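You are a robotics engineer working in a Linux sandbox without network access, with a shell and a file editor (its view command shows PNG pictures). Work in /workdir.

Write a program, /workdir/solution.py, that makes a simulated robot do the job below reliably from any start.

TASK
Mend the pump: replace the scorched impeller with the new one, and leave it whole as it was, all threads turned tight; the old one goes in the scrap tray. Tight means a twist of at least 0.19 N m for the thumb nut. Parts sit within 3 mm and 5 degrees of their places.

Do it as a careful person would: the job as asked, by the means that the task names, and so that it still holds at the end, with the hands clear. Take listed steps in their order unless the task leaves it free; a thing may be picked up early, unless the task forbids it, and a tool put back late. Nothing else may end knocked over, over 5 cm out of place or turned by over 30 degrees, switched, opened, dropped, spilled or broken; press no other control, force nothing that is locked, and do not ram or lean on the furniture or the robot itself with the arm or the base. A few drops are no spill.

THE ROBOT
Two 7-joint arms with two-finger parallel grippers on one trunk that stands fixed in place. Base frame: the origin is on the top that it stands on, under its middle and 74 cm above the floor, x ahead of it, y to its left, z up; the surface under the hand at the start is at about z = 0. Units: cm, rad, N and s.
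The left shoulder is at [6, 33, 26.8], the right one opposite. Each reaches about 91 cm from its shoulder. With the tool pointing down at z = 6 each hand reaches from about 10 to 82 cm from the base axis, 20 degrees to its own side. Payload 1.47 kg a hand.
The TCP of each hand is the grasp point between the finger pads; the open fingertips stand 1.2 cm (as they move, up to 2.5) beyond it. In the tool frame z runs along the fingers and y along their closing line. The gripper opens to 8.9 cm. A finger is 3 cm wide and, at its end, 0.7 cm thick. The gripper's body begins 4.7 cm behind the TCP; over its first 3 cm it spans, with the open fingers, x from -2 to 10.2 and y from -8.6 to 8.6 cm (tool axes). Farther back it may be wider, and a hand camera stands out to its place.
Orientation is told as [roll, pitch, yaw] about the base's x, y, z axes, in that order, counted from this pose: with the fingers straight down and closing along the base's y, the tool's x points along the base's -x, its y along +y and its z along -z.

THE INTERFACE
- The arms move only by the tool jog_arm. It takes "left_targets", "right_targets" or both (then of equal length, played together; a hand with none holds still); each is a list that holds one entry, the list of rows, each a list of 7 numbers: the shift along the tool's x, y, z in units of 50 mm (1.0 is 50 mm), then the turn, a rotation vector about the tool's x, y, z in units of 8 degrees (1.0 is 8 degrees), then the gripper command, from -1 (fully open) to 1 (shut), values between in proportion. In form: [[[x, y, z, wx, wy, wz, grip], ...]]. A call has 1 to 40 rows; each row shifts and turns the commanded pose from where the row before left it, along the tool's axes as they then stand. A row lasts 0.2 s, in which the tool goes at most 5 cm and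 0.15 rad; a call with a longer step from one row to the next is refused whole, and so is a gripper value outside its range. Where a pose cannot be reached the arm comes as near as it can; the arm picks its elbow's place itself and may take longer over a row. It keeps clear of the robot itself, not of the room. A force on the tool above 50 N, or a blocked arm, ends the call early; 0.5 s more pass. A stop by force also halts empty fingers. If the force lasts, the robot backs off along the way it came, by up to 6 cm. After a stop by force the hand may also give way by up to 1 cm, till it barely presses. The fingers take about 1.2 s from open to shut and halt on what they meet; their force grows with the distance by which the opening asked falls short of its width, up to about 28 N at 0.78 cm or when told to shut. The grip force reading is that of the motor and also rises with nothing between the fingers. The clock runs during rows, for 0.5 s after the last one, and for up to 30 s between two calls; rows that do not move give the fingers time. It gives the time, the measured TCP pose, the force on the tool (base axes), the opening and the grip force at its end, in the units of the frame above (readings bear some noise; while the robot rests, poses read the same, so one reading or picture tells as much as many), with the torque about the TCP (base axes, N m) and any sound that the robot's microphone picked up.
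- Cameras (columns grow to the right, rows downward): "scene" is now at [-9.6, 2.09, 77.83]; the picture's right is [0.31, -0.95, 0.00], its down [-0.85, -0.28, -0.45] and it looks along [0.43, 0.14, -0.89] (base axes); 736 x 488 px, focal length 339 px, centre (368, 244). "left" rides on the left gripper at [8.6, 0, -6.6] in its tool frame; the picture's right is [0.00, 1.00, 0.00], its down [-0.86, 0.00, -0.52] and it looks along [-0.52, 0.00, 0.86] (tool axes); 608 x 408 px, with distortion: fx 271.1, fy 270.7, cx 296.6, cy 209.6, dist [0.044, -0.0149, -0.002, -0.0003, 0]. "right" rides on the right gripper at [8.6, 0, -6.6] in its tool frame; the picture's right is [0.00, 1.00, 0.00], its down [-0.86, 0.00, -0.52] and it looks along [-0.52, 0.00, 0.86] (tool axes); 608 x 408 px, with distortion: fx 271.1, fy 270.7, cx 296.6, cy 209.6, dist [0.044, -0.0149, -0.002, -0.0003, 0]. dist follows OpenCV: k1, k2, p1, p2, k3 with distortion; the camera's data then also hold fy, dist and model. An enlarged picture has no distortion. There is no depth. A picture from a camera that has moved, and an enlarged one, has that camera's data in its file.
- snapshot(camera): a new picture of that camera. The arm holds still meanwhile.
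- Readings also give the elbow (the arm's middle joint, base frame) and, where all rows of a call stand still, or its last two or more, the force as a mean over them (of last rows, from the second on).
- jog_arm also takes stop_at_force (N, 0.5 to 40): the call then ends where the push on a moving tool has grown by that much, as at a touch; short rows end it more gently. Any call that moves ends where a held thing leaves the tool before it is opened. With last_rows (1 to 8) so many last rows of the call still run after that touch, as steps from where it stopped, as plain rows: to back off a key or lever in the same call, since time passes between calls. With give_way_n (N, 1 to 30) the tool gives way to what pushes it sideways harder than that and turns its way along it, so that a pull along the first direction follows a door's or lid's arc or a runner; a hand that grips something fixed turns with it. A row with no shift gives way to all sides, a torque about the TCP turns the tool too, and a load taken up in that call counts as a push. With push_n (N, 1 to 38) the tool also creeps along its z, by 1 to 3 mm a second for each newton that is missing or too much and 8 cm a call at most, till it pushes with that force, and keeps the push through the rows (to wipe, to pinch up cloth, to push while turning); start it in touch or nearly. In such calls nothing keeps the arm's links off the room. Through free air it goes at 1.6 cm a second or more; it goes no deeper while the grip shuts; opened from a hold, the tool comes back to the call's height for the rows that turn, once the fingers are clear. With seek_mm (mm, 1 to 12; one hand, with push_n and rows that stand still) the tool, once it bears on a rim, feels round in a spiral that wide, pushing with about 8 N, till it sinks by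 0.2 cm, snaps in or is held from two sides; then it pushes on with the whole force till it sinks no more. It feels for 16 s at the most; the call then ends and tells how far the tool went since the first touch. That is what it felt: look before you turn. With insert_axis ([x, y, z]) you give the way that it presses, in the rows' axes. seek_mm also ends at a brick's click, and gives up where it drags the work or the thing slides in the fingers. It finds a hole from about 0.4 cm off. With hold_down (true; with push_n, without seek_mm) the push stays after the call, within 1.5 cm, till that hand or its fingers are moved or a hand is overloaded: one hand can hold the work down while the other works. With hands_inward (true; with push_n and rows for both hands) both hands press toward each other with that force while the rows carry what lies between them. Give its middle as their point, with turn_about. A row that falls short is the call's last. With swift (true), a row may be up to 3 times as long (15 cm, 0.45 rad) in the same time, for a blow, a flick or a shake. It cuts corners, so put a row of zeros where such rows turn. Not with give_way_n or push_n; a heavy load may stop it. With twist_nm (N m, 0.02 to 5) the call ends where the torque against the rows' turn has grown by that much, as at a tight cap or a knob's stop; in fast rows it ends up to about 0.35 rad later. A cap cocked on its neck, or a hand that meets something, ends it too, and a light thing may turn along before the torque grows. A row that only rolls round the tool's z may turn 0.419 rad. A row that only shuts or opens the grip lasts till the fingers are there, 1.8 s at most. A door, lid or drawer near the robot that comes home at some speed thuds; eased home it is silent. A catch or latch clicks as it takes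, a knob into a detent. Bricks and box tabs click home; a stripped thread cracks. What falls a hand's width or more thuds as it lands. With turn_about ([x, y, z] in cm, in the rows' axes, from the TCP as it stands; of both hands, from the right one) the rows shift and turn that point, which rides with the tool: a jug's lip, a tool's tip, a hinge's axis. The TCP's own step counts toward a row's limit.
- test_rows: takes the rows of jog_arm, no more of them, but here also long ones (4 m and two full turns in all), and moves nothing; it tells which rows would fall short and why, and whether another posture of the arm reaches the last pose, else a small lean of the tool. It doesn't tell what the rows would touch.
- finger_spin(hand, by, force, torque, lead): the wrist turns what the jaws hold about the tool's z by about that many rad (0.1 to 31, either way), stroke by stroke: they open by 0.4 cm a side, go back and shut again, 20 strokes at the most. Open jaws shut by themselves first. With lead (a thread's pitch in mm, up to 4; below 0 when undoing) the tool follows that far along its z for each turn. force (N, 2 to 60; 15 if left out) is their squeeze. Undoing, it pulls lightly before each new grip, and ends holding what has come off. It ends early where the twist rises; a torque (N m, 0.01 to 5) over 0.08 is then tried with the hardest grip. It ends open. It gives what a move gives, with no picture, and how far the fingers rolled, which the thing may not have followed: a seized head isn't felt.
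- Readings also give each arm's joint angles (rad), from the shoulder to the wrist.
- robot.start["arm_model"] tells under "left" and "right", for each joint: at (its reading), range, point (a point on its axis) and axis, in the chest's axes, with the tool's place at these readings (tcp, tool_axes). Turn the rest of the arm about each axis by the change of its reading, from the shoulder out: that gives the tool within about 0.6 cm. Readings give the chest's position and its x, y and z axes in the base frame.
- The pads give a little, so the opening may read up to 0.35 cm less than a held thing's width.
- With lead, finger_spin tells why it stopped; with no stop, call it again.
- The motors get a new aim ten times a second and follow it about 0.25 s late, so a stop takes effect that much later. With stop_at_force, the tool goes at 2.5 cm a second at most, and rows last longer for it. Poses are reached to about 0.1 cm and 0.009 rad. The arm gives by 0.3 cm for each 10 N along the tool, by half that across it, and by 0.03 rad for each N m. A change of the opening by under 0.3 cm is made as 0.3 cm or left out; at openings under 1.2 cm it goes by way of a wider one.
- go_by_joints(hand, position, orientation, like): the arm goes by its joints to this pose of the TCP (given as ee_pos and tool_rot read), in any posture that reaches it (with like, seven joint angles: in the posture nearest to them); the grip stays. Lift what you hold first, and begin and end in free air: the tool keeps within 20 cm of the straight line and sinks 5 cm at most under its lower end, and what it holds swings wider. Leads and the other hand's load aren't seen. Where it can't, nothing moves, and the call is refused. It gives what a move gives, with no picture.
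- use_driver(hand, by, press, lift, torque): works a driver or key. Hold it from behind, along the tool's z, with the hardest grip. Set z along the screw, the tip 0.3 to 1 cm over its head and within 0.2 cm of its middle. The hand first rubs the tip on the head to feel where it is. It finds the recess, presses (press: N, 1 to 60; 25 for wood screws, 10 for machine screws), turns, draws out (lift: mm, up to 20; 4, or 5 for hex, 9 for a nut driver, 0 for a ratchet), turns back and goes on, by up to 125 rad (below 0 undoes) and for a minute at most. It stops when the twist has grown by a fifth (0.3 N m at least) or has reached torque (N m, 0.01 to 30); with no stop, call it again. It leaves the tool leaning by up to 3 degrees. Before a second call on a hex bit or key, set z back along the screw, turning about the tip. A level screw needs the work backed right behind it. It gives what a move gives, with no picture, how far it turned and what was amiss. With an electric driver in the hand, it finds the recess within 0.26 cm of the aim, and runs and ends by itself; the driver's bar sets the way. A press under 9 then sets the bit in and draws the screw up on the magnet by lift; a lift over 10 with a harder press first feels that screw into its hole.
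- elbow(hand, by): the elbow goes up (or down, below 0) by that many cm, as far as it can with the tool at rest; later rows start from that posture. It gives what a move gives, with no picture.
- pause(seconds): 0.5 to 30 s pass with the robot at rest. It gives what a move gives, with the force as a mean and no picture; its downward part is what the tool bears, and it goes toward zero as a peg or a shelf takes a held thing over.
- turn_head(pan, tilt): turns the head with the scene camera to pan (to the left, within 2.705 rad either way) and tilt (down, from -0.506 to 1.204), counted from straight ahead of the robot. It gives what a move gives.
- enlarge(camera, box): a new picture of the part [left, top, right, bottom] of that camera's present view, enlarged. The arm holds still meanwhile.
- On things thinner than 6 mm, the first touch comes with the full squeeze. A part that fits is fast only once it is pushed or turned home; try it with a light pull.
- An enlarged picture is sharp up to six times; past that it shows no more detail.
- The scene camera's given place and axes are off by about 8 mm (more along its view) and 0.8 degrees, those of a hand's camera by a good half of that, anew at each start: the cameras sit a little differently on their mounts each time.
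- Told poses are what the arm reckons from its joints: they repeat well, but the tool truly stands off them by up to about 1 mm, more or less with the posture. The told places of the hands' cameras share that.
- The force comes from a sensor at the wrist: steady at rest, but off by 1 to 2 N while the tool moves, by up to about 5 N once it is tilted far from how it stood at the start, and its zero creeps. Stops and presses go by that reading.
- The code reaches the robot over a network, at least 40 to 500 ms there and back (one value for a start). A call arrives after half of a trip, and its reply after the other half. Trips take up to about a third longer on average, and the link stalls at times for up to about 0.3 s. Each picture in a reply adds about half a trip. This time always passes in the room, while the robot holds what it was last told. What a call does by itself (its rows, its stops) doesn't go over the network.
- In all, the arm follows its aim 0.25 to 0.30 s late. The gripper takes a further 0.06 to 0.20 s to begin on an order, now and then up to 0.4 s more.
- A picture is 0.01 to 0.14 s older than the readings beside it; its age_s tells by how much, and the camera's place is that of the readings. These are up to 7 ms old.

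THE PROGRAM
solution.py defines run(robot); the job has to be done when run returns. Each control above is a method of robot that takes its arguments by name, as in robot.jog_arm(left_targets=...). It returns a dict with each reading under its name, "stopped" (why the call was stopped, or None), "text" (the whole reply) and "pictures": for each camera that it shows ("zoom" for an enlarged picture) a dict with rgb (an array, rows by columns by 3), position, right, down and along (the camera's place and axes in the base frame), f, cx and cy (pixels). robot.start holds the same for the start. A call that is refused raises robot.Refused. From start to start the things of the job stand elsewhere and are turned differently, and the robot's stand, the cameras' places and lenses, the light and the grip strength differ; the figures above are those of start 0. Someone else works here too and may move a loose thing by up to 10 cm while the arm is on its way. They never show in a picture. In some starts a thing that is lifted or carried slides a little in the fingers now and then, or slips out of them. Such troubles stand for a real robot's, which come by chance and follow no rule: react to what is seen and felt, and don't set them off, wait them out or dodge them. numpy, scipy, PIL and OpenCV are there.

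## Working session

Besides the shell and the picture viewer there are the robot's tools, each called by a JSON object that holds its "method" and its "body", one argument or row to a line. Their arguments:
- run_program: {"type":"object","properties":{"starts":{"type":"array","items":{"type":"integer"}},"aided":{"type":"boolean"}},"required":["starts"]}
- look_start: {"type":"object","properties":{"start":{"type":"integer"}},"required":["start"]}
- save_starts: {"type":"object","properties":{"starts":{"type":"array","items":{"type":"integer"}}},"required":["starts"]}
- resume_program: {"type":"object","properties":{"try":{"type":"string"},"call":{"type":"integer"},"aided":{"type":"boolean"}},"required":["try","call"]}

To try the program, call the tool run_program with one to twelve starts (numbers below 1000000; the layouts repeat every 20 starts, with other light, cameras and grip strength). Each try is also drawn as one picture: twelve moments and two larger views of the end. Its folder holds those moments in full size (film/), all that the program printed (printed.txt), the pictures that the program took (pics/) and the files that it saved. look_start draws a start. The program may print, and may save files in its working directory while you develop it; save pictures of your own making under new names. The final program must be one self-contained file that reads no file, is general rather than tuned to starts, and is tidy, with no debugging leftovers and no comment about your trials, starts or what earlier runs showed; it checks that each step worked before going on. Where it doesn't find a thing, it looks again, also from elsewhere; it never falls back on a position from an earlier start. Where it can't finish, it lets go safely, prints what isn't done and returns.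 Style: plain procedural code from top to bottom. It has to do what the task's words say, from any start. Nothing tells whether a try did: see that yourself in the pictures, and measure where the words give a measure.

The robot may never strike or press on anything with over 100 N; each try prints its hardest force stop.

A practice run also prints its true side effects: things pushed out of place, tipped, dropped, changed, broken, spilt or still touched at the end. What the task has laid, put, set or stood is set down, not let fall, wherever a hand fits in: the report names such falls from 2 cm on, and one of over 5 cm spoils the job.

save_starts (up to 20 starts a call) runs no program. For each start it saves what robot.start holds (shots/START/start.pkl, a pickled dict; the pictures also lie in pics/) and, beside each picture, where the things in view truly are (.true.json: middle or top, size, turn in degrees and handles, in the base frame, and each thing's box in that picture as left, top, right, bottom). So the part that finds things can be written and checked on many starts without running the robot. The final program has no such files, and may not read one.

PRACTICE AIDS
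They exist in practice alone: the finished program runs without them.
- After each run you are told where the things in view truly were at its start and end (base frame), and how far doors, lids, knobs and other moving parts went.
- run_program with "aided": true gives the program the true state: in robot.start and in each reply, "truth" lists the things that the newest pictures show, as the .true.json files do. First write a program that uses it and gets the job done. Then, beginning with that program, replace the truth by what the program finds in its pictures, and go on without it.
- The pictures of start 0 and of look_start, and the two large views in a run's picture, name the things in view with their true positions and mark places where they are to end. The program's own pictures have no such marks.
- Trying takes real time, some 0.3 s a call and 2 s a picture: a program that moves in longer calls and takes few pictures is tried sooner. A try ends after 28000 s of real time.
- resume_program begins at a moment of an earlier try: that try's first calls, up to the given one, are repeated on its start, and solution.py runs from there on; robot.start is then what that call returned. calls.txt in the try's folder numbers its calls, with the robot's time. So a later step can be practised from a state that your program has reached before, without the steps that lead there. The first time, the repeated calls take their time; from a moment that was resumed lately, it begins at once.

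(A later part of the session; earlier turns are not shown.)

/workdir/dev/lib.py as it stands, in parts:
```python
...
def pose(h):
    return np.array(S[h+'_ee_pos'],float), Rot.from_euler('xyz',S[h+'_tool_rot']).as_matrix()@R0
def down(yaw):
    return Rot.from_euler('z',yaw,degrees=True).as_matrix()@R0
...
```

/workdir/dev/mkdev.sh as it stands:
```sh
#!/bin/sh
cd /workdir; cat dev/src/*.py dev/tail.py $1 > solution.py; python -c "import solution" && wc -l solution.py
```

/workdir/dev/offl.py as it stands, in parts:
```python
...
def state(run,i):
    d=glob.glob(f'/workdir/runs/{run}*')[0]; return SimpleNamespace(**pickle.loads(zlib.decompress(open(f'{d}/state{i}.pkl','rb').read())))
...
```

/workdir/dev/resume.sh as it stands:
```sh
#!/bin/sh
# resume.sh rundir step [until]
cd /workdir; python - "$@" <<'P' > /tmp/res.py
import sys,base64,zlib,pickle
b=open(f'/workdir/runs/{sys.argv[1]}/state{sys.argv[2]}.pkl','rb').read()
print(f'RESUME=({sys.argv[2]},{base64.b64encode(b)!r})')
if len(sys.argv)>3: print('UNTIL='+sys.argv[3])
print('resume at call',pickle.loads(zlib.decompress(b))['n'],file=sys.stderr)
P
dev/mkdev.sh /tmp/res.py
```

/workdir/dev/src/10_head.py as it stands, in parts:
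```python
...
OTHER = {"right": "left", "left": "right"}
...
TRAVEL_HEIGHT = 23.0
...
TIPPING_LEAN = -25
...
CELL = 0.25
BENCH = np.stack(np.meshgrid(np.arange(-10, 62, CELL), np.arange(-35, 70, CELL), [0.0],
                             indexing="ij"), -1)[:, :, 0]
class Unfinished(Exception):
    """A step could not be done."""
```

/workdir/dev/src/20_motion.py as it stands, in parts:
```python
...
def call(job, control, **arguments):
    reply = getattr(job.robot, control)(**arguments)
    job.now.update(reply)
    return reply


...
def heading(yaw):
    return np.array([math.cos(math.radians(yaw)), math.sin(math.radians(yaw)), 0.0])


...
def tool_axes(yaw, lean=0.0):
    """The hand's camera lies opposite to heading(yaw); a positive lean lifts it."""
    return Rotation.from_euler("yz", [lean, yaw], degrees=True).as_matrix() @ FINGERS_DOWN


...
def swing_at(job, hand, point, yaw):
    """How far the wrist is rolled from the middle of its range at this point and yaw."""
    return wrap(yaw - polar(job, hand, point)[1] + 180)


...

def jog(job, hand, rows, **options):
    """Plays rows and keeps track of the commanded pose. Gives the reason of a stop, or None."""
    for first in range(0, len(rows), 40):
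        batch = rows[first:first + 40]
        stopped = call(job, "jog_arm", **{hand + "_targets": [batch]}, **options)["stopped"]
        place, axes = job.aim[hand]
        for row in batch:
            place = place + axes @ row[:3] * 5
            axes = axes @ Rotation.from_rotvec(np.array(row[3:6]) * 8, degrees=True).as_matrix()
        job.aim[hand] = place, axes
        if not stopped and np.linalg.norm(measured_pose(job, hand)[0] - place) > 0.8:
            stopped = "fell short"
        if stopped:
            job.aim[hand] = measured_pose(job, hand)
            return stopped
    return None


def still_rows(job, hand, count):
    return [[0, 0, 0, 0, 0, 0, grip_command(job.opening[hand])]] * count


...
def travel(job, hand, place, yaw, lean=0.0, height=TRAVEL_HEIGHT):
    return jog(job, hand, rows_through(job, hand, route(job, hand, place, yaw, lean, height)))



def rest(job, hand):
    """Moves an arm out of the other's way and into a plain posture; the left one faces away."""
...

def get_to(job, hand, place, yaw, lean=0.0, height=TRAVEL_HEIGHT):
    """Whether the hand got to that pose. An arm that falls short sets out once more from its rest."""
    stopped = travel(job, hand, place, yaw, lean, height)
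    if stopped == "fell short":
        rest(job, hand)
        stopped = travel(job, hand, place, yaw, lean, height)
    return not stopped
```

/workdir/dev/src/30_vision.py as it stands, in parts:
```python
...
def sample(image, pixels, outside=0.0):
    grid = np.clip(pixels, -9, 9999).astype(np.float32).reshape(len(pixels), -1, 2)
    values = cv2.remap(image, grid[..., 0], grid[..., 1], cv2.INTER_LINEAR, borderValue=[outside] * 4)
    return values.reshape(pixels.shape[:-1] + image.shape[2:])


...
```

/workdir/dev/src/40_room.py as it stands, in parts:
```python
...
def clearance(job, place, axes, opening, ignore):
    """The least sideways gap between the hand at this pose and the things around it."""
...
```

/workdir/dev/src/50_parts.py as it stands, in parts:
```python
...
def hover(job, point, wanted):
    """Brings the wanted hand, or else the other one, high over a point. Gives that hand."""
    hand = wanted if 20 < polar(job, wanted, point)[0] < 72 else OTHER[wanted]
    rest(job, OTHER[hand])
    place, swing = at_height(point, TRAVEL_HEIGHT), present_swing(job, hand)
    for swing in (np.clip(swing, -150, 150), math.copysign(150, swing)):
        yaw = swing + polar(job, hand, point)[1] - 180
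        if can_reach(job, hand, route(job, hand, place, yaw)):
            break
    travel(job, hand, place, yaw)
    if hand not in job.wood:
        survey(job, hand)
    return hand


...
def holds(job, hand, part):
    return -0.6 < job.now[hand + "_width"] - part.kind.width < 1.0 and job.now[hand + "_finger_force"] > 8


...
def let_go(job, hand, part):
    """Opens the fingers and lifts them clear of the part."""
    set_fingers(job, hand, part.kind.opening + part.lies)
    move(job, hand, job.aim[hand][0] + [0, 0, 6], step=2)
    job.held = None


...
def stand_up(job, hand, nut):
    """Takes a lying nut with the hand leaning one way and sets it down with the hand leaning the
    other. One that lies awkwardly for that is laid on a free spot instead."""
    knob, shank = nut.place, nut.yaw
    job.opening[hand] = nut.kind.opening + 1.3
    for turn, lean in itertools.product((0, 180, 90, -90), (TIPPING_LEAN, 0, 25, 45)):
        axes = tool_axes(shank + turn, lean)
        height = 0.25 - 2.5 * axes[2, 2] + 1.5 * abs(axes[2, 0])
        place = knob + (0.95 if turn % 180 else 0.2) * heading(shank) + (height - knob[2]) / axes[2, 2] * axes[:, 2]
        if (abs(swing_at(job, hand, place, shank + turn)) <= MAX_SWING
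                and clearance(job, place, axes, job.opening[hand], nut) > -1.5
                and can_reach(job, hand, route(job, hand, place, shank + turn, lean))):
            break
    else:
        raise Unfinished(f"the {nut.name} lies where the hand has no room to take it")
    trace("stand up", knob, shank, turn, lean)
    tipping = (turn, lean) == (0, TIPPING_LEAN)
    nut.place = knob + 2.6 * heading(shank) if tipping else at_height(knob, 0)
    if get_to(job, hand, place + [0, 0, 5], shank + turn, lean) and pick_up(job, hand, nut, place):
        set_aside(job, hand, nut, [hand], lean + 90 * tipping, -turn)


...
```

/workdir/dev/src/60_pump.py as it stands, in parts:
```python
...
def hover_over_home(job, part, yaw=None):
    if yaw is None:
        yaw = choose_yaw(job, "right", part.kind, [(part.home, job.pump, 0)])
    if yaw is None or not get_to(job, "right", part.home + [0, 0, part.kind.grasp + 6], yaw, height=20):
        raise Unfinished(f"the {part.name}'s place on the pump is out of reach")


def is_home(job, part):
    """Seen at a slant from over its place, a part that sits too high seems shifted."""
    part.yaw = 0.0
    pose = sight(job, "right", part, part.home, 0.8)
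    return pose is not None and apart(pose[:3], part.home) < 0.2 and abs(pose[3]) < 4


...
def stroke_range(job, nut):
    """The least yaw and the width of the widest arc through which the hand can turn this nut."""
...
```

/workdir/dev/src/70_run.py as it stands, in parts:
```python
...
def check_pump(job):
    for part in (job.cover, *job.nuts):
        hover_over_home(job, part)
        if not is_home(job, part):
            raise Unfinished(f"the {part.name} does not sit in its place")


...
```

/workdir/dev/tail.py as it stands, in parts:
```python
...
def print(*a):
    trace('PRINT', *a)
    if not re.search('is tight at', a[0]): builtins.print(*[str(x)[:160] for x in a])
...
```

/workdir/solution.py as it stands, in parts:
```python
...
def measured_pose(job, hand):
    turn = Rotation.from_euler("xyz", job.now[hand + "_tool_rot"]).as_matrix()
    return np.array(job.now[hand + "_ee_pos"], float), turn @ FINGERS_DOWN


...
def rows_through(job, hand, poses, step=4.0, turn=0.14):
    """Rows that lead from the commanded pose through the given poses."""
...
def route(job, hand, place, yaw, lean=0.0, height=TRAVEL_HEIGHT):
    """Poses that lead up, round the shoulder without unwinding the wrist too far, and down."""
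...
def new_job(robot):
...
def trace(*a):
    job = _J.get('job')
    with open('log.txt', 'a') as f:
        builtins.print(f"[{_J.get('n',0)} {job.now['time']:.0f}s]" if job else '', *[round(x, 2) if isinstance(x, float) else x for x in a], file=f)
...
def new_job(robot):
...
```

```bash
cd /workdir; python - <<'P'
p='dev/src/50_parts.py'; s=open(p).read()
s=s.replace("itertools.product((0, 180, 90, -90), (TIPPING_LEAN, 0, 25, 45)):","itertools.product((0, 180, 90, -90, 45, -45, 135, -135), (TIPPING_LEAN, 0, 25, 45)):")
s=s.replace("part.kind.width < 1.0 and","part.kind.width < 1.4 and")
s=s.replace("nut.kind.opening + 1.3\n","nut.kind.opening + 2\n").replace("part.kind.opening + part.lies)","part.kind.opening + 2 * part.lies)")
s=s.replace("(0.95 if turn % 180 else 0.2) * heading(shank)","(0.8 if turn % 180 else 0.2) * heading(shank)")
open(p,'w').write(s)
P
dev/resume.sh 026_start124 12
```

```text
1313 solution.pyresume at call 442
```

{"method": "resume_program", "body": {
  "try": "026_start124",
  "call": 442
}}

```text
start 124: the program ran to its end; ended at 840 s after 27 calls; force stops 0; side effects: none; picture: runs/031_start124/film.png
truly, at the start (base frame, cm): new impeller middle [23.8, 3.8, 1.8], turned 110.0 degrees; pump cover middle [24.6, 22.5, 11.4], turned -90.0 degrees; thumb nut middle [28.7, 23.0, 11.3], turned -90.0 degrees; thumb nut middle [21.3, 27.7, 11.3], turned -90.0 degrees; thumb nut middle [20.5, 18.7, 11.3], turned -90.0 degrees; pump leaflet middle [48.8, 25.9, 13.3], turned -84.0 degrees; scrap tray middle [22.1, 46.8, 1.3], turned -115.0 degrees; copper elbow middle [41.5, 70.0, 1.4], turned 130.0 degrees; tool box lid middle [60.4, -26.0, 16.7], turned to -0.0 degrees (shut 0.0, open 105.0); masking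 tape middle [61.0, 62.0, 1.3], turned -65.0 degrees
truly, at the end (base frame, cm): pump cover middle [24.6, 22.5, 11.4], turned -90.0 degrees; thumb nut middle [4.6, 23.7, 1.2], turned 41.0 degrees; thumb nut middle [21.3, 27.7, 11.3], turned -55.0 degrees; thumb nut middle [20.5, 18.7, 11.3], turned -18.0 degrees; scorched impeller middle [21.5, 47.1, 2.2], turned 66.0 degrees; scrap top [22.1, 46.8, 0.4], turned -115.0 degrees; tool box lid middle [60.4, -26.0, 16.7], turned to -0.0 degrees (shut 0.0, open 105.0); chiller plate middle [30.5, -31.4, 1.5], turned 0.0 degrees; chiller plate middle [30.5, -39.6, 1.5], turned 0.0 degrees; tool box middle [60.5, -26.0, 6.2], turned -88.0 degrees; plate rest middle [30.5, -43.7, 0.6], turned -90.0 degrees
truly, parts that move: tool box lid turns from 0 (shut) to 105 (open) degrees: -0 at the start, -0 to -0 on the way, -0 at the end
Stopped: the third thumb nut lies where the hand has no room to take it. Not done: run the third thumb nut down; tighten the first thumb nut; tighten the second
```

```bash
cd /workdir; cat runs/031_start124/log.txt
```

```text
[442 815s] ===== 12 run the third thumb nut down tests 0
[445 817s] sight third thumb nut [  9.15  18.12  -0.   -31.24] 0.75 1.0
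[448 819s] sight third thumb nut [  9.17  18.12  -0.   -31.24] 0.67 1.0
[455 828s] sight third thumb nut [  9.51  17.89  -0.   -31.24] 0.0 0.0
[460 830s] TEXT right hand out of reach, approached as far as the arm can: row 3 (row 3: the arm would meet the other arm; short by 1.3 cm and 0.017 rad)
[461 830s] sight third thumb nut [  4.02  21.98   0.   -31.24] 0.33 0.51
[462 830s] lying 621 2.35 0.36
[467 830s] PRINT Stopped: the third thumb nut lies where the hand has no room to take it. Not done: run the third thumb nut down; tighten the first thumb nut; tighten the second thumb nut; tighten the third thumb nut; check the closed pump.
```

```bash
cd /workdir; cat > /tmp/h.py <<'P'
exec(open('/workdir/dev/offl.py').read())
job=state('031_start124',12); nut=job.nuts[2]
knob=np.array([5.38,22.84,1.25]); shank=131
for turn in (0,180,90,-90,45,-45,135,-135):
  o=[]
  for lean in (-25,0,25,45):
    axes=tool_axes(shank+turn,lean)
    height = 0.25 - 2.5 * axes[2, 2] + 1.5 * abs(axes[2, 0])
    place = knob + (0.8 if turn % 180 else 0.2) * heading(shank) + (height - knob[2]) / axes[2, 2] * axes[:, 2]
    o.append(round(float(clearance(job,place,axes,5.7,nut)),1))
  print(turn,round(swing_at(job,'right',place,shank+turn)),o)
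print(sample(job.room,(np.array([[6,y,0] for y in range(18,50,2)])-BENCH[0,0])[:,1::-1]/CELL).round(1))
P
python /tmp/h.py
```

```text
0 -141 [0.4, -2.4, -4.0, -4.1]
180 41 [-4.0, -2.4, -2.2, 0.3]
90 -52 [-3.8, -2.9, -2.3, -0.3]
-90 131 [-0.3, -2.9, -3.8, -3.7]
45 -97 [-4.5, -3.7, -4.4, -2.2]
-45 175 [2.4, -0.7, -4.4, -5.1]
135 -5 [-4.4, -2.9, -1.6, 0.8]
-135 87 [-4.4, -3.7, -4.5, -2.0]
[ 9.   7.   5.   3.   1.  -1.2 -3.2 -4.9 -4.7 -2.8 -0.8  1.5  3.5  5.5  7.5  9.5]
```

```bash
cd /workdir; cat > /tmp/x.py <<'P'

def run(robot):
    job = new_job(robot)
    job.now.update(robot.start)
    hand='right'
    job.aim['right'] = measured_pose(job,'right')
    knob=np.array([5.38,22.84,1.25]); shank=131
    for turn,lean in ((0,-25),(180,45),(90,45),(-90,-25),(135,45)):
        axes=tool_axes(shank+turn,lean)
        height = 0.25 - 2.5 * axes[2, 2] + 1.5 * abs(axes[2, 0])
        place = knob + (0.8 if turn % 180 else 0.2) * heading(shank) + (height - knob[2]) / axes[2, 2] * axes[:, 2]
        poses=route(job,hand,place,shank+turn,lean)
        rows = rows_through(job, hand, poses, step=100, turn=2)
        trace(turn,lean,len(rows),robot.test_rows(right_targets=[rows]))
    trace(job.aim['right'][0])
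    r=robot.jog_arm(right_targets=[rows_through(job,hand,[(job.aim['right'][0]+[0,6,0],job.aim['right'][1])])]); trace(r['right_ee_pos'],r['stopped'],[l for l in r['text'].split('\n') if 'reach' in l or 'command' in l])
    r=robot.jog_arm(right_targets=[rows_through(job,hand,[(job.aim['right'][0]+[0,-10,0],job.aim['right'][1])])]); trace(r['right_ee_pos'],r['stopped'],[l for l in r['text'].split('\n') if 'reach' in l or 'command' in l])
P
dev/resume.sh 026_start124 12; cat /tmp/x.py >> solution.py
```

```text
1313 solution.pyresume at call 442
```

{"method": "resume_program", "body": {
  "try": "031_start124",
  "call": 462
}}

```text
start 124: the program ran to its end; ended at 833 s after 7 calls; force stops 0; side effects: none; picture: runs/032_start124/film.png
truly, at the start (base frame, cm): new impeller middle [23.8, 3.8, 1.8], turned 110.0 degrees; pump cover middle [24.6, 22.5, 11.4], turned -90.0 degrees; thumb nut middle [28.7, 23.0, 11.3], turned -90.0 degrees; thumb nut middle [21.3, 27.7, 11.3], turned -90.0 degrees; thumb nut middle [20.5, 18.7, 11.3], turned -90.0 degrees; pump leaflet middle [48.8, 25.9, 13.3], turned -84.0 degrees; scrap tray middle [22.1, 46.8, 1.3], turned -115.0 degrees; copper elbow middle [41.5, 70.0, 1.4], turned 130.0 degrees; tool box lid middle [60.4, -26.0, 16.7], turned to -0.0 degrees (shut 0.0, open 105.0); masking tape middle [61.0, 62.0, 1.3], turned -65.0 degrees
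truly, at the end (base frame, cm): pump cover middle [24.6, 22.5, 11.4], turned -90.0 degrees; thumb nut middle [4.6, 23.7, 1.2], turned 41.0 degrees; thumb nut middle [21.3, 27.7, 11.3], turned -55.0 degrees; thumb nut middle [20.5, 18.7, 11.3], turned -18.0 degrees; scorched impeller middle [21.5, 47.1, 2.2], turned 66.0 degrees; scrap top [22.1, 46.8, 0.4], turned -115.0 degrees; scrap tray middle [22.1, 46.8, 1.3], turned -115.0 degrees
truly, parts that move: tool box lid turns from 0 (shut) to 105 (open) degrees: -0 at the start, -0 to -0 on the way, -0 at the end
```

```bash
cd /workdir; cat runs/032_start124/log.txt
```

```text
[442 830s] 0 -25 9 {'stopped': None, 'text': 'right hand would fall short: row 2, 3, 4, 5, 6, 7, 8, 9 (row 2: the arm would meet the other arm; short by 0.1 cm and 0.471 rad; another posture of the arm reaches the last pose)', 'right hand would fall short': 'row 2, 3, 4, 5, 6, 7, 8, 9 (row 2: the arm would meet the other arm; short by 0.1 cm and 0.471 rad; another posture of the arm reaches the last pose)', 'pictures': {}}
[442 830s] 180 45 5 {'stopped': None, 'text': 'right hand would fall short: row 2, 3, 4, 5 (row 2: the arm would meet the other arm; short by 0.2 cm and 0.663 rad; another posture of the arm reaches the last pose)', 'right hand would fall short': 'row 2, 3, 4, 5 (row 2: the arm would meet the other arm; short by 0.2 cm and 0.663 rad; another posture of the arm reaches the last pose)', 'pictures': {}}
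[442 830s] 90 45 7 {'stopped': None, 'text': 'right hand would fall short: row 2, 3, 4, 5, 6, 7 (row 2: the arm would meet the other arm; short by 0.4 cm and 0.506 rad; another posture of the arm reaches the last pose)', 'right hand would fall short': 'row 2, 3, 4, 5, 6, 7 (row 2: the arm would meet the other arm; short by 0.4 cm and 0.506 rad; another posture of the arm reaches the last pose)', 'pictures': {}}
[442 830s] -90 -25 3 {'stopped': None, 'text': "right hand would fall short: row 3 (row 3: the arm would meet the robot's body; short by 7.9 cm and 0.0 rad; another posture of the arm reaches the last pose)", 'right hand would fall short': "row 3 (row 3: the arm would meet the robot's body; short by 7.9 cm and 0.0 rad; another posture of the arm reaches the last pose)", 'pictures': {}}
[442 830s] 135 45 6 {'stopped': None, 'text': 'right hand would fall short: row 2, 3, 4, 5, 6 (row 2: the arm would meet the other arm; short by 0.3 cm and 0.663 rad; another posture of the arm reaches the last pose)', 'right hand would fall short': 'row 2, 3, 4, 5, 6 (row 2: the arm would meet the other arm; short by 0.3 cm and 0.663 rad; another posture of the arm reaches the last pose)', 'pictures': {}}
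[442 830s] [ 5.85 21.72 22.99]
[442 830s] [5.84, 21.7, 22.98] None ['right hand out of reach, approached as far as the arm can: row 1 (row 1: the arm would meet the other arm; short by 3.0 cm and 0.0 rad)']
[442 830s] [5.88, 11.74, 22.96] None []
```

```bash
cd /workdir; python - <<'P'
p='dev/src/50_parts.py'; s=open(p).read()
s=s.replace('''    knob, shank = nut.place, nut.yaw
''','''    knob, shank = nut.place, nut.yaw
    rest(job, hand)
''')
s=s.replace('''        rest(job, OTHER[hand])
        job.opening[hand] = part.kind.opening + (2''','''        rest(job, OTHER[hand])
        if lean:
            rest(job, hand)
        job.opening[hand] = part.kind.opening + (2''')
open(p,'w').write(s)
P
dev/resume.sh 026_start124 12
```

```text
1316 solution.pyresume at call 442
```

{"method": "resume_program", "body": {
  "try": "026_start124",
  "call": 442
}}

```text
start 124: the program ran to its end; ended at 1034 s after 123 calls; force stops 0; side effects: none; picture: runs/033_start124/film.png
truly, at the start (base frame, cm): new impeller middle [23.8, 3.8, 1.8], turned 110.0 degrees; pump cover middle [24.6, 22.5, 11.4], turned -90.0 degrees; thumb nut middle [28.7, 23.0, 11.3], turned -90.0 degrees; thumb nut middle [21.3, 27.7, 11.3], turned -90.0 degrees; thumb nut middle [20.5, 18.7, 11.3], turned -90.0 degrees; pump leaflet middle [48.8, 25.9, 13.3], turned -84.0 degrees; scrap tray middle [22.1, 46.8, 1.3], turned -115.0 degrees; copper elbow middle [41.5, 70.0, 1.4], turned 130.0 degrees; tool box lid middle [60.4, -26.0, 16.7], turned to -0.0 degrees (shut 0.0, open 105.0); masking tape middle [61.0, 62.0, 1.3], turned -65.0 degrees
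truly, at the end (base frame, cm): thrust bush middle [23.5, 22.9, 10.8], turned -137.0 degrees; pump cover middle [24.6, 22.5, 11.4], turned -90.0 degrees; thumb nut middle [28.7, 23.0, 11.3], turned -127.0 degrees; thumb nut middle [21.3, 27.7, 11.3], turned -59.0 degrees; thumb nut middle [20.5, 18.7, 11.3], turned -19.0 degrees; scorched impeller middle [21.5, 47.1, 2.2], turned 66.0 degrees; scrap top [22.1, 46.8, 0.4], turned -115.0 degrees; tool box lid middle [60.4, -26.0, 16.7], turned to -0.0 degrees (shut 0.0, open 105.0); chiller plate middle [30.5, -31.4, 1.5], turned 0.0 degrees; chiller plate middle [30.5, -39.6, 1.5], turned 0.0 degrees; tool box middle [60.5, -26.0, 6.2], turned -88.0 degrees; plate rest middle [30.5, -43.7, 0.6], turned -90.0 degrees
truly, parts that move: tool box lid turns from 0 (shut) to 105 (open) degrees: -0 at the start, -0 to -0 on the way, -0 at the end
Stopped: the cover does not sit in its place. Not done: check the closed pump.
```

```bash
cd /workdir; cat runs/033_start124/log.txt
```

```text
[442 815s] ===== 12 run the third thumb nut down tests 0
[445 817s] sight third thumb nut [  9.15  18.13  -0.   -31.24] 0.79 1.0
[448 819s] sight third thumb nut [  9.19  18.09  -0.   -31.24] 0.6 1.0
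[455 828s] sight third thumb nut [  6.8   17.87  -0.   -31.24] 0.0 0.0
[460 830s] TEXT right hand out of reach, approached as far as the arm can: row 3 (row 3: the arm would meet the other arm; short by 1.3 cm and 0.017 rad)
[461 830s] sight third thumb nut [  4.01  21.99  -0.   -31.24] 0.33 0.51
[462 830s] lying 621 2.34 0.36
[465 839s] stand up [ 5.27 22.92  1.25] 129.49 0 -25
[481 879s] sight third thumb nut [ 25.87   2.57   0.   -43.81] 0.67 1.0
[484 880s] sight third thumb nut [ 25.83   2.55   0.   -43.81] 0.65 1.0
[487 882s] sight third thumb nut [ 25.81   2.62   0.   -43.81] 0.69 1.0
[492 892s] hold third thumb nut [ 0.02 -0.05  0.12] 0.0 0.81
[495 898s] down third thumb nut (0, 0) [-0.03  0.07 -0.11] [0.1 0.5 0.4]
[497 903s] stroke 0.53 [ 0.5  2.7 -0.5] [0.08, -0.15, 0.02] None
[500 912s] stroke 0.46 [2.4 0.4 0.2] [-0.01, 0.02, 0.03] None
[503 921s] stroke 0.39 [ 2.3 -0.5  0.3] [-0.02, 0.06, -0.01] None
[506 931s] stroke 0.32 [ 2.8 -1.1  0.1] [-0.12, -0.01, 0.02] None
[509 940s] stroke 0.24 [3.  0.9 0.2] [0.0, 0.07, 0.02] None
[512 950s] stroke 0.17 [ 2.1 -0.3  0.1] [-0.06, 0.03, -0.02] None
[515 959s] stroke 0.12 [-1.6  1.6  0.7] [-0.11, 0.18, -0.02] stopped in row 13 (right hand): the torque grew by
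[525 972s] twists [-0.01  0.09  0.1   0.08  0.06  0.11  0.09  0.24]
[528 974s] sight third thumb nut [28.77 23.    9.6   0.  ] 0.58 1.0
[528 974s] ===== 13 tighten the first thumb nut tests 10
[537 988s] twists [0.13 0.14 0.1  0.2  0.24 0.35]
[539 990s] PRINT The first thumb nut is tight at 0.35 N m.
[539 990s] ===== 14 tighten the second thumb nut tests 10
[540 992s] TEXT right hand out of reach, approached as far as the arm can: row 4 (row 4: the arm would meet the other arm; short by 0.2 cm and 0.052 rad)
[550 1012s] twists [0.11 0.09 0.02 0.16 0.32]
[552 1015s] PRINT The second thumb nut is tight at 0.32 N m.
[552 1015s] ===== 15 tighten the third thumb nut tests 10
[558 1024s] twists [0.23 0.17 0.28]
[560 1026s] PRINT The third thumb nut is tight at 0.28 N m.
[560 1026s] ===== 16 check the closed pump tests 10
[563 1028s] sight cover [23.57 22.84  9.   44.1 ] 0.59 0.58
[563 1028s] PRINT Stopped: the cover does not sit in its place. Not done: check the closed pump.
```

```bash
cd /workdir; python - <<'P'
p='dev/src/20_motion.py'; s=open(p).read()
a=s.index('def jog('); b=s.index('def still_rows')
s=s[:a]+'''def jog(job, hand, rows, **options):
    """Plays rows and keeps track of the commanded pose. Gives the reason of a stop, or None."""
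    for first in range(0, len(rows), 40):
        batch = rows[first:first + 40]
        reply = call(job, "jog_arm", **{hand + "_targets": [batch]}, **options)
        stopped = reply["stopped"]
        place, axes = job.aim[hand]
        for row in batch:
            place = place + axes @ row[:3] * 5
            axes = axes @ Rotation.from_rotvec(np.array(row[3:6]) * 8, degrees=True).as_matrix()
        job.aim[hand] = place, axes
        if not stopped and ("out of reach" in reply["text"] or np.linalg.norm(measured_pose(job, hand)[0] - place) > 0.8):
            stopped = "fell short"
        if stopped:
            job.aim[hand] = measured_pose(job, hand)
            return stopped
    return None


'''+s[b:]
a=s.index('def get_to(')
s=s[:a]+'''def get_to(job, hand, place, yaw, lean=0.0, height=TRAVEL_HEIGHT):
    """Whether the hand got to that pose. An arm that keeps falling short sets out again from its rest."""
    for attempt in range(3):
        if attempt == 2:
            rest(job, hand)
        stopped = travel(job, hand, place, yaw, lean, height)
        if stopped != "fell short":
            break
    return not stopped

'''
open(p,'w').write(s)
p='dev/src/70_run.py'; s=open(p).read()
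s=s.replace('''    for part in (job.cover, *job.nuts):
        hover_over_home(job, part)
        if not is_home(job, part):
            raise Unfinished(f"the {part.name} does not sit in its place")''','''    """The nuts can only be this low if the cover under them is fully down."""
    for nut in job.nuts:
        hover_over_home(job, nut, stroke_range(job, nut)[0])
        if not is_home(job, nut):
            raise Unfinished(f"the {nut.name} does not sit in its place")''')
open(p,'w').write(s)
P
dev/mkdev.sh
```

```text
1319 solution.py
```

{"method": "run_program", "body": {
  "starts": [200,201,202,203,205,206,209,212,213,218,110,122]
}}

```text
start 200: the program ran to its end; ended at 712 s after 355 calls; force stops 0; side effects: none; picture: runs/034_start200/film.png
truly, at the start (base frame, cm): new impeller middle [24.5, 10.9, 1.8], turned -118.0 degrees; pump cover middle [19.6, 2.6, 11.4], turned -90.0 degrees; thumb nut middle [23.7, 3.0, 11.3], turned -90.0 degrees; thumb nut middle [16.3, 7.7, 11.3], turned -90.0 degrees; thumb nut middle [15.5, -1.3, 11.3], turned -90.0 degrees; scrap top [25.6, 27.5, 0.4], turned -99.0 degrees; pump leaflet middle [51.0, 6.3, 13.3], turned -81.0 degrees; copper elbow middle [36.5, 50.0, 1.4], turned 130.0 degrees; masking tape middle [56.0, 42.0, 1.3], turned -65.0 degrees
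truly, at the end (base frame, cm): thrust bush middle [18.5, 3.0, 10.8], turned -6.0 degrees; pump cover middle [19.6, 2.5, 11.4], turned -90.0 degrees; thumb nut middle [33.8, -28.9, 1.7], turned -126.0 degrees; thumb nut middle [16.3, 7.7, 11.3], turned 107.0 degrees; thumb nut middle [31.4, -21.1, 1.7], turned -66.0 degrees; scorched impeller middle [25.6, 27.6, 2.2], turned -88.0 degrees; scrap top [25.6, 27.5, 0.4], turned -99.0 degrees; tool box lid middle [55.4, -46.0, 16.7], turned to -0.0 degrees (shut 0.0, open 105.0); tool box middle [55.5, -46.0, 6.2], turned -88.0 degrees; chiller plate middle [25.5, -51.4, 1.5], turned 0.0 degrees
truly, parts that move: tool box lid turns from 0 (shut) to 105 (open) degrees: -0 at the start, -0 to -0 on the way, -0 at the end
Stopped: the first thumb nut did not run down onto the cover. Not done: run the first thumb nut down; run the second thumb nut down; run the third thumb nut dow

start 201: the program ran to its end; ended at 438 s after 260 calls; force stops 0; side effects: none; picture: runs/034_start201/film.png
truly, at the start (base frame, cm): new impeller middle [15.2, 11.1, 1.8], turned 125.0 degrees; pump cover middle [24.6, 7.5, 11.4], turned -90.0 degrees; thumb nut middle [28.7, 8.0, 11.3], turned -90.0 degrees; thumb nut middle [21.3, 12.7, 11.3], turned -90.0 degrees; thumb nut middle [20.5, 3.7, 11.3], turned -90.0 degrees; scrap top [32.5, 25.7, 0.4], turned 125.0 degrees; pump leaflet middle [62.5, 5.7, 13.3], turned -89.0 degrees; scrap tray middle [32.5, 25.7, 1.3], turned 125.0 degrees; outlet fitting middle [5.5, 59.0, 1.4], turned -3.0 degrees
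truly, at the end (base frame, cm): new impeller middle [15.2, 11.1, 1.8], turned 125.0 degrees; thrust bush middle [23.6, -11.0, 0.5], turned -110.0 degrees; pump cover middle [33.5, -26.1, 2.4], turned -140.0 degrees; thumb nut middle [40.2, -11.7, 1.7], turned -57.0 degrees; thumb nut middle [31.8, -10.5, 1.7], turned -49.0 degrees; thumb nut middle [40.6, -3.1, 1.7], turned -49.0 degrees; scorched impeller middle [32.3, 25.4, 2.2], turned -106.0 degrees; scrap top [32.5, 25.7, 0.4], turned 125.0 degrees; tool box lid middle [60.4, -41.0, 16.7], turned to -0.0 degrees (shut 0.0, open 105.0); tool box middle [60.5, -41.0, 6.2], turned -88.0 degrees; chiller plate middle [30.5, -46.4, 1.5], turned 0.0 degrees; chiller plate middle [30.5, -54.6, 1.5], turned 0.0 degrees
truly, parts that move: tool box lid turns from 0 (shut) to 105 (open) degrees: -0 at the start, -0 to -0 on the way, -0 at the end
Stopped: no hand can get at the new impeller. Not done: fit the new impeller; fit the thrust bush; fit the cover; run the first thumb nut down; run the second t

start 202: the program ran to its end; ended at 918 s after 470 calls; force stops 0; side effects: none; picture: runs/034_start202/film.png
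truly, at the start (base frame, cm): new impeller middle [18.8, -7.3, 1.8], turned -146.0 degrees; thrust bush middle [28.5, 8.0, 10.8], turned -90.0 degrees; pump cover middle [29.6, 7.5, 11.4], turned -90.0 degrees; thumb nut middle [33.7, 8.0, 11.3], turned -90.0 degrees; thumb nut middle [26.3, 12.7, 11.3], turned -90.0 degrees; thumb nut middle [25.5, 3.7, 11.3], turned -90.0 degrees; scrap top [29.0, 26.5, 0.4], turned -86.0 degrees; scrap tray middle [29.0, 26.5, 1.3], turned -86.0 degrees
truly, at the end (base frame, cm): thrust bush middle [28.5, 8.0, 10.8], turned -93.0 degrees; pump cover middle [29.5, 7.5, 11.4], turned -90.0 degrees; thumb nut middle [33.7, 8.0, 11.3], turned -37.0 degrees; thumb nut middle [26.3, 12.7, 11.3], turned -28.0 degrees; thumb nut middle [25.5, 3.7, 11.3], turned -46.0 degrees; scorched impeller middle [28.9, 26.5, 2.2], turned -82.0 degrees; scrap top [29.0, 26.5, 0.4], turned -86.0 degrees; tool box lid middle [65.4, -41.0, 16.7], turned to -0.0 degrees (shut 0.0, open 105.0); chiller plate middle [35.5, -46.4, 1.5], turned 0.0 degrees; tool box middle [65.5, -41.0, 6.2], turned -88.0 degrees; chiller plate middle [35.5, -54.6, 1.5], turned 0.0 degrees
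truly, parts that move: tool box lid turns from 0 (shut) to 105 (open) degrees: -0 at the start, -0 to -0 on the way, -0 at the end
The pump is mended and the old impeller lies in the scrap tray.

start 203: the program ran to its end; ended at 880 s after 512 calls; force stops 0; side effects: none; picture: runs/034_start203/film.png
truly, at the start (base frame, cm): new impeller middle [12.8, -3.8, 1.8], turned -109.0 degrees; pump cover middle [29.6, 7.6, 11.4], turned -90.0 degrees; thumb nut middle [33.7, 8.0, 11.3], turned -90.0 degrees; thumb nut middle [26.3, 12.7, 11.3], turned -90.0 degrees; thumb nut middle [25.5, 3.7, 11.3], turned -90.0 degrees; scrap top [20.7, 33.6, 0.4], turned -105.0 degrees; pump leaflet middle [54.4, 4.0, 13.3], turned -95.0 degrees; copper elbow middle [46.5, 55.0, 1.4], turned 130.0 degrees; scrap tray middle [20.7, 33.6, 1.3], turned -105.0 degrees; masking tape middle [66.0, 47.0, 1.3], turned -65.0 degrees
truly, at the end (base frame, cm): pump cover middle [29.6, 7.5, 11.4], turned -90.0 degrees; thumb nut middle [33.7, 8.0, 11.3], turned -34.0 degrees; thumb nut middle [26.3, 12.7, 11.3], turned 153.0 degrees; thumb nut middle [25.5, 3.7, 11.3], turned -2.0 degrees; scorched impeller middle [21.2, 33.1, 2.2], turned 106.0 degrees; scrap top [20.7, 33.6, 0.4], turned -105.0 degrees; tool box lid middle [65.4, -41.0, 16.7], turned to -0.0 degrees (shut 0.0, open 105.0); chiller plate middle [35.5, -46.4, 1.5], turned 0.0 degrees; tool box middle [65.5, -41.0, 6.2], turned -88.0 degrees; chiller plate middle [35.5, -54.6, 1.5], turned 0.0 degrees
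truly, parts that move: tool box lid turns from 0 (shut) to 105 (open) degrees: -0 at the start, -0 to -0 on the way, -0 at the end
The thrust bush has slipped out of the hand.
The first thumb nut has slipped out of the hand.
The pump is mended and the old impeller lies in the scrap tray.

start 205: the program ran to its end; ended at 1309 s after 685 calls; force stops 0; side effects: none; picture: runs/034_start205/film.png
truly, at the start (base frame, cm): new impeller middle [35.5, -6.3, 1.8], turned -60.0 degrees; thrust bush middle [23.5, 23.0, 10.8], turned -90.0 degrees; pump cover middle [24.6, 22.5, 11.4], turned -90.0 degrees; thumb nut middle [28.7, 23.0, 11.3], turned -90.0 degrees; thumb nut middle [21.3, 27.7, 11.3], turned -90.0 degrees; thumb nut middle [20.5, 18.7, 11.3], turned -90.0 degrees; scrap top [21.6, 48.6, 0.4], turned -108.0 degrees; scrap tray middle [21.6, 48.6, 1.3], turned -108.0 degrees; copper elbow middle [41.5, 70.0, 1.4], turned 130.0 degrees; pump leaflet middle [55.1, 19.9, 13.3], turned -104.0 degrees; masking tape middle [61.0, 62.0, 1.3], turned -65.0 degrees
truly, at the end (base frame, cm): pump cover middle [24.7, 22.5, 11.4], turned -90.0 degrees; thumb nut middle [28.7, 23.0, 11.3], turned -24.0 degrees; thumb nut middle [21.3, 27.7, 11.3], turned 153.0 degrees; thumb nut middle [20.5, 18.7, 11.3], turned 72.0 degrees; scorched impeller middle [23.5, 49.7, 2.2], turned -10.0 degrees; scrap top [21.6, 48.6, 0.4], turned -108.0 degrees; tool box lid middle [60.4, -26.0, 16.7], turned to -0.0 degrees (shut 0.0, open 105.0); chiller plate middle [30.5, -31.4, 1.5], turned 0.0 degrees; chiller plate middle [30.5, -39.6, 1.5], turned 0.0 degrees; tool box middle [60.5, -26.0, 6.2], turned -88.0 degrees; plate rest middle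 [30.5, -43.7, 0.6], turned -90.0 degrees
truly, parts that move: tool box lid turns from 0 (shut) to 105 (open) degrees: -0 at the start, -0 to -0 on the way, -0 at the end
The cover has slipped out of the hand.
The first thumb nut has slipped out of the hand.
The pump is mended and the old impeller lies in the scrap tray.

start 206: the program ran to its end; ended at 878 s after 475 calls; force stops 0; side effects: none; picture: runs/034_start206/film.png
truly, at the start (base frame, cm): new impeller middle [16.3, -11.7, 1.8], turned -115.0 degrees; pump cover middle [24.6, 2.5, 11.4], turned -90.0 degrees; thumb nut middle [28.7, 3.0, 11.3], turned -90.0 degrees; thumb nut middle [21.3, 7.7, 11.3], turned -90.0 degrees; thumb nut middle [20.5, -1.3, 11.3], turned -90.0 degrees; scrap top [19.0, 17.6, 0.4], turned -8.0 degrees; pump leaflet middle [55.3, 5.9, 13.3], turned -107.0 degrees; scrap tray middle [19.0, 17.6, 1.3], turned -8.0 degrees; copper elbow middle [41.5, 50.0, 1.4], turned 130.0 degrees
truly, at the end (base frame, cm): pump cover middle [24.6, 2.6, 11.4], turned -90.0 degrees; thumb nut middle [28.7, 3.0, 11.3], turned -35.0 degrees; thumb nut middle [21.3, 7.7, 11.3], turned -37.0 degrees; thumb nut middle [20.5, -1.3, 11.3], turned -28.0 degrees; scorched impeller middle [19.2, 18.3, 2.2], turned -122.0 degrees; scrap top [19.0, 17.6, 0.4], turned -8.0 degrees; tool box lid middle [60.4, -46.0, 16.7], turned to -0.0 degrees (shut 0.0, open 105.0); tool box middle [60.5, -46.0, 6.2], turned -88.0 degrees; chiller plate middle [30.5, -51.4, 1.5], turned 0.0 degrees
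truly, parts that move: tool box lid turns from 0 (shut) to 105 (open) degrees: -0 at the start, -0 to -0 on the way, -0 at the end
Stopped: the third thumb nut does not sit in its place. Not done: check the closed pump.

start 209: the program ran to its end; ended at 710 s after 378 calls; force stops 0; side effects: none; picture: runs/034_start209/film.png
truly, at the start (base frame, cm): new impeller middle [36.7, -4.7, 1.8], turned 89.0 degrees; thrust bush middle [28.5, 8.0, 10.8], turned -90.0 degrees; pump cover middle [29.6, 7.6, 11.4], turned -90.0 degrees; thumb nut middle [33.7, 8.0, 11.3], turned -90.0 degrees; thumb nut middle [26.3, 12.7, 11.3], turned -90.0 degrees; thumb nut middle [25.5, 3.7, 11.3], turned -90.0 degrees; scorched impeller middle [28.5, 8.0, 8.4], turned -90.0 degrees; scrap top [33.2, 43.9, 0.4], turned -95.0 degrees; pump leaflet middle [54.1, 12.3, 13.3], turned -91.0 degrees; scrap tray middle [33.2, 43.9, 1.3], turned -95.0 degrees; copper elbow middle [46.5, 55.0, 1.4], turned 130.0 degrees
truly, at the end (base frame, cm): new impeller middle [36.7, -4.7, 1.8], turned 89.0 degrees; thrust bush middle [15.8, -6.9, 0.5], turned -84.0 degrees; pump cover middle [42.7, -27.2, 2.4], turned -140.0 degrees; thumb nut middle [33.1, -14.6, 1.7], turned -56.0 degrees; thumb nut middle [24.8, -12.1, 1.7], turned -40.0 degrees; thumb nut middle [9.5, 14.9, 1.7], turned -4.0 degrees; scorched impeller middle [12.5, 5.3, 1.8], turned -145.0 degrees; scrap top [33.2, 43.9, 0.4], turned -95.0 degrees; tool box lid middle [65.4, -41.0, 16.7], turned to -0.0 degrees (shut 0.0, open 105.0); chiller plate middle [35.5, -46.4, 1.5], turned 0.0 degrees; tool box middle [65.5, -41.0, 6.2], turned -88.0 degrees; chiller plate middle [35.5, -54.6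, 1.5], turned 0.0 degrees
truly, parts that move: tool box lid turns from 0 (shut) to 105 (open) degrees: -0 at the start, -0 to -0 on the way, -0 at the end
Stopped: the old impeller was not found. Not done: lay the old impeller in the scrap tray; fit the new impeller; fit the thrust bush; fit the cover; run the fir

start 212: the program ran to its end; ended at 802 s after 468 calls; force stops 0; side effects: none; picture: runs/034_start212/film.png
truly, at the start (base frame, cm): new impeller middle [38.8, 0.7, 1.8], turned 75.0 degrees; pump cover middle [29.6, 17.5, 11.4], turned -90.0 degrees; thumb nut middle [33.7, 18.0, 11.3], turned -90.0 degrees; thumb nut middle [26.3, 22.7, 11.3], turned -90.0 degrees; thumb nut middle [25.5, 13.7, 11.3], turned -90.0 degrees; scrap tray middle [20.5, 49.8, 1.3], turned -117.0 degrees; pump leaflet middle [61.6, 21.2, 13.3], turned -92.0 degrees; copper elbow middle [46.5, 65.0, 1.4], turned 130.0 degrees; tool box lid middle [65.4, -31.0, 16.7], turned to -0.0 degrees (shut 0.0, open 105.0); masking tape middle [66.0, 57.0, 1.3], turned -65.0 degrees
truly, at the end (base frame, cm): new impeller middle [38.8, 0.7, 1.8], turned 75.0 degrees; thrust bush middle [8.8, 14.8, 0.5], turned -70.0 degrees; pump cover middle [39.0, -15.8, 2.4], turned -126.0 degrees; thumb nut middle [29.7, -3.1, 1.7], turned -39.0 degrees; thumb nut middle [25.8, 4.5, 1.7], turned -26.0 degrees; thumb nut middle [18.1, 0.3, 1.7], turned -20.0 degrees; scorched impeller middle [21.8, -8.8, 1.8], turned -100.0 degrees; tool box lid middle [65.4, -31.0, 16.7], turned to -0.0 degrees (shut 0.0, open 105.0); chiller plate middle [35.5, -36.4, 1.5], turned 0.0 degrees; chiller plate middle [35.5, -44.6, 1.5], turned 0.0 degrees; plate rest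 middle [35.5, -48.7, 0.6], turned -90.0 degrees; tool box middle [65.5, -31.0, 6.2], turned -88.0 degrees
truly, parts that move: tool box lid turns from 0 (shut) to 105 (open) degrees: -0 at the start, -0 to -0 on the way, -0 at the end
The first thumb nut has slipped out of the hand.
Stopped: the old impeller was not found. Not done: lay the old impeller in the scrap tray; fit the new impeller; fit the thrust bush; fit the cover; run the fir

start 213: the program ran to its end; ended at 1036 s after 523 calls; force stops 0; side effects: none; picture: runs/034_start213/film.png
truly, at the start (base frame, cm): new impeller middle [3.3, 10.2, 1.8], turned -73.0 degrees; pump cover middle [19.6, 7.6, 11.4], turned -90.0 degrees; thumb nut middle [23.7, 8.0, 11.3], turned -90.0 degrees; thumb nut middle [16.3, 12.7, 11.3], turned -90.0 degrees; thumb nut middle [15.5, 3.7, 11.3], turned -90.0 degrees; scrap top [26.2, 37.8, 0.4], turned -65.0 degrees; pump leaflet middle [53.7, 10.0, 13.3], turned -79.0 degrees; copper elbow middle [36.5, 55.0, 1.4], turned 130.0 degrees; scrap tray middle [26.2, 37.8, 1.3], turned -65.0 degrees; masking tape middle [56.0, 47.0, 1.3], turned -65.0 degrees
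truly, at the end (base frame, cm): pump cover middle [19.6, 7.5, 11.4], turned -90.0 degrees; thumb nut middle [23.7, 8.0, 11.3], turned -23.0 degrees; thumb nut middle [16.3, 12.7, 11.3], turned 16.0 degrees; thumb nut middle [15.5, 3.7, 11.3], turned -17.0 degrees; scorched impeller middle [25.7, 35.4, 2.2], turned 175.0 degrees; scrap top [26.2, 37.8, 0.4], turned -65.0 degrees; tool box lid middle [55.4, -41.0, 16.7], turned to -0.0 degrees (shut 0.0, open 105.0); tool box middle [55.5, -41.0, 6.2], turned -88.0 degrees; chiller plate middle [25.5, -46.4, 1.5], turned 0.0 degrees
truly, parts that move: tool box lid turns from 0 (shut) to 105 (open) degrees: -0 at the start, -0 to -0 on the way, -0 at the end
The pump is mended and the old impeller lies in the scrap tray.

start 218: the program ran to its end; ended at 951 s after 518 calls; force stops 0; side effects: none; picture: runs/034_start218/film.png
truly, at the start (base frame, cm): new impeller middle [20.4, 34.0, 1.8], turned -36.0 degrees; thrust bush middle [28.5, 18.0, 10.8], turned -90.0 degrees; pump cover middle [29.6, 17.5, 11.4], turned -90.0 degrees; thumb nut middle [33.7, 18.0, 11.3], turned -90.0 degrees; thumb nut middle [26.3, 22.7, 11.3], turned -90.0 degrees; thumb nut middle [25.5, 13.7, 11.3], turned -90.0 degrees; pump leaflet middle [57.4, 14.3, 13.3], turned -95.0 degrees; copper elbow middle [46.5, 65.0, 1.4], turned 130.0 degrees; scrap tray middle [20.6, 52.5, 1.3], turned -78.0 degrees
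truly, at the end (base frame, cm): pump cover middle [29.5, 17.6, 11.4], turned -90.0 degrees; thumb nut middle [33.7, 18.0, 11.3], turned -28.0 degrees; thumb nut middle [26.3, 22.7, 11.3], turned -23.0 degrees; thumb nut middle [25.5, 13.7, 11.3], turned -25.0 degrees; scorched impeller middle [20.6, 51.6, 2.2], turned -28.0 degrees; tool box lid middle [65.4, -31.0, 16.7], turned to -0.0 degrees (shut 0.0, open 105.0); chiller plate middle [35.5, -36.4, 1.5], turned 0.0 degrees; chiller plate middle [35.5, -44.6, 1.5], turned 0.0 degrees; plate rest middle [35.5, -48.7, 0.6], turned -90.0 degrees; tool box middle [65.5, -31.0, 6.2], turned -88.0 degrees
truly, parts that move: tool box lid turns from 0 (shut) to 105 (open) degrees: -0 at the start, -0 to -0 on the way, -0 at the end
The pump is mended and the old impeller lies in the scrap tray.

start 110: the program ran to its end; ended at 989 s after 514 calls; force stops 0; side effects: none; picture: runs/034_start110/film.png
truly, at the start (base frame, cm): new impeller middle [21.2, 1.6, 1.8], turned -164.0 degrees; pump cover middle [24.6, 12.6, 11.4], turned -90.0 degrees; thumb nut middle [28.7, 13.0, 11.3], turned -90.0 degrees; thumb nut middle [21.3, 17.7, 11.3], turned -90.0 degrees; thumb nut middle [20.5, 8.7, 11.3], turned -90.0 degrees; scrap top [25.1, 47.3, 0.4], turned -125.0 degrees; pump leaflet middle [49.1, 11.2, 13.3], turned -101.0 degrees; scrap tray middle [25.1, 47.3, 1.3], turned -125.0 degrees; copper elbow middle [41.5, 60.0, 1.4], turned 130.0 degrees
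truly, at the end (base frame, cm): new impeller middle [23.5, 13.0, 8.4], turned -162.0 degrees; pump cover middle [24.6, 12.6, 11.4], turned -90.0 degrees; thumb nut middle [28.7, 13.0, 11.3], turned -24.0 degrees; thumb nut middle [21.3, 17.7, 11.3], turned -7.0 degrees; thumb nut middle [20.5, 8.7, 11.3], turned -26.0 degrees; scorched impeller middle [25.0, 46.9, 2.2], turned -143.0 degrees; scrap top [25.1, 47.3, 0.4], turned -125.0 degrees; tool box lid middle [60.4, -36.0, 16.7], turned to -0.0 degrees (shut 0.0, open 105.0); tool box middle [60.5, -36.0, 6.2], turned -88.0 degrees; chiller plate middle [30.5, -41.4, 1.5], turned 0.0 degrees; chiller plate middle [30.5, -49.6, 1.5], turned 0.0 degrees; plate rest middle [30.5, -53.7, 0.6], turned -90.0 degrees
truly, parts that move: tool box lid turns from 0 (shut) to 105 (open) degrees: -0 at the start, -0 to -0 on the way, -0 at the end
The pump is mended and the old impeller lies in the scrap tray.

start 122: the program ran to its end; ended at 895 s after 499 calls; force stops 0; side effects: none; picture: runs/034_start122/film.png
truly, at the start (base frame, cm): new impeller middle [18.8, -7.3, 1.8], turned -146.0 degrees; thrust bush middle [28.5, 8.0, 10.8], turned -90.0 degrees; pump cover middle [29.6, 7.5, 11.4], turned -90.0 degrees; thumb nut middle [33.7, 8.0, 11.3], turned -90.0 degrees; thumb nut middle [26.3, 12.7, 11.3], turned -90.0 degrees; thumb nut middle [25.5, 3.7, 11.3], turned -90.0 degrees; scrap top [29.0, 26.5, 0.4], turned -86.0 degrees; copper elbow middle [46.5, 55.0, 1.4], turned 130.0 degrees; pump leaflet middle [63.7, 11.9, 13.3], turned -94.0 degrees; masking tape middle [66.0, 47.0, 1.3], turned -65.0 degrees; scrap tray middle [29.0, 26.5, 1.3], turned -86.0 degrees
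truly, at the end (base frame, cm): pump cover middle [29.6, 7.6, 11.4], turned -90.0 degrees; thumb nut middle [33.7, 8.0, 11.3], turned -34.0 degrees; thumb nut middle [26.3, 12.7, 11.3], turned -24.0 degrees; thumb nut middle [25.5, 3.7, 11.3], turned -33.0 degrees; scorched impeller middle [29.2, 26.7, 2.2], turned -82.0 degrees; scrap top [29.0, 26.5, 0.4], turned -86.0 degrees; tool box lid middle [65.4, -41.0, 16.7], turned to -0.0 degrees (shut 0.0, open 105.0); chiller plate middle [35.5, -46.4, 1.5], turned 0.0 degrees; tool box middle [65.5, -41.0, 6.2], turned -88.0 degrees; chiller plate middle [35.5, -54.6, 1.5], turned 0.0 degrees
truly, parts that move: tool box lid turns from 0 (shut) to 105 (open) degrees: -0 at the start, -0 to -0 on the way, -0 at the end
The pump is mended and the old impeller lies in the scrap tray.
```

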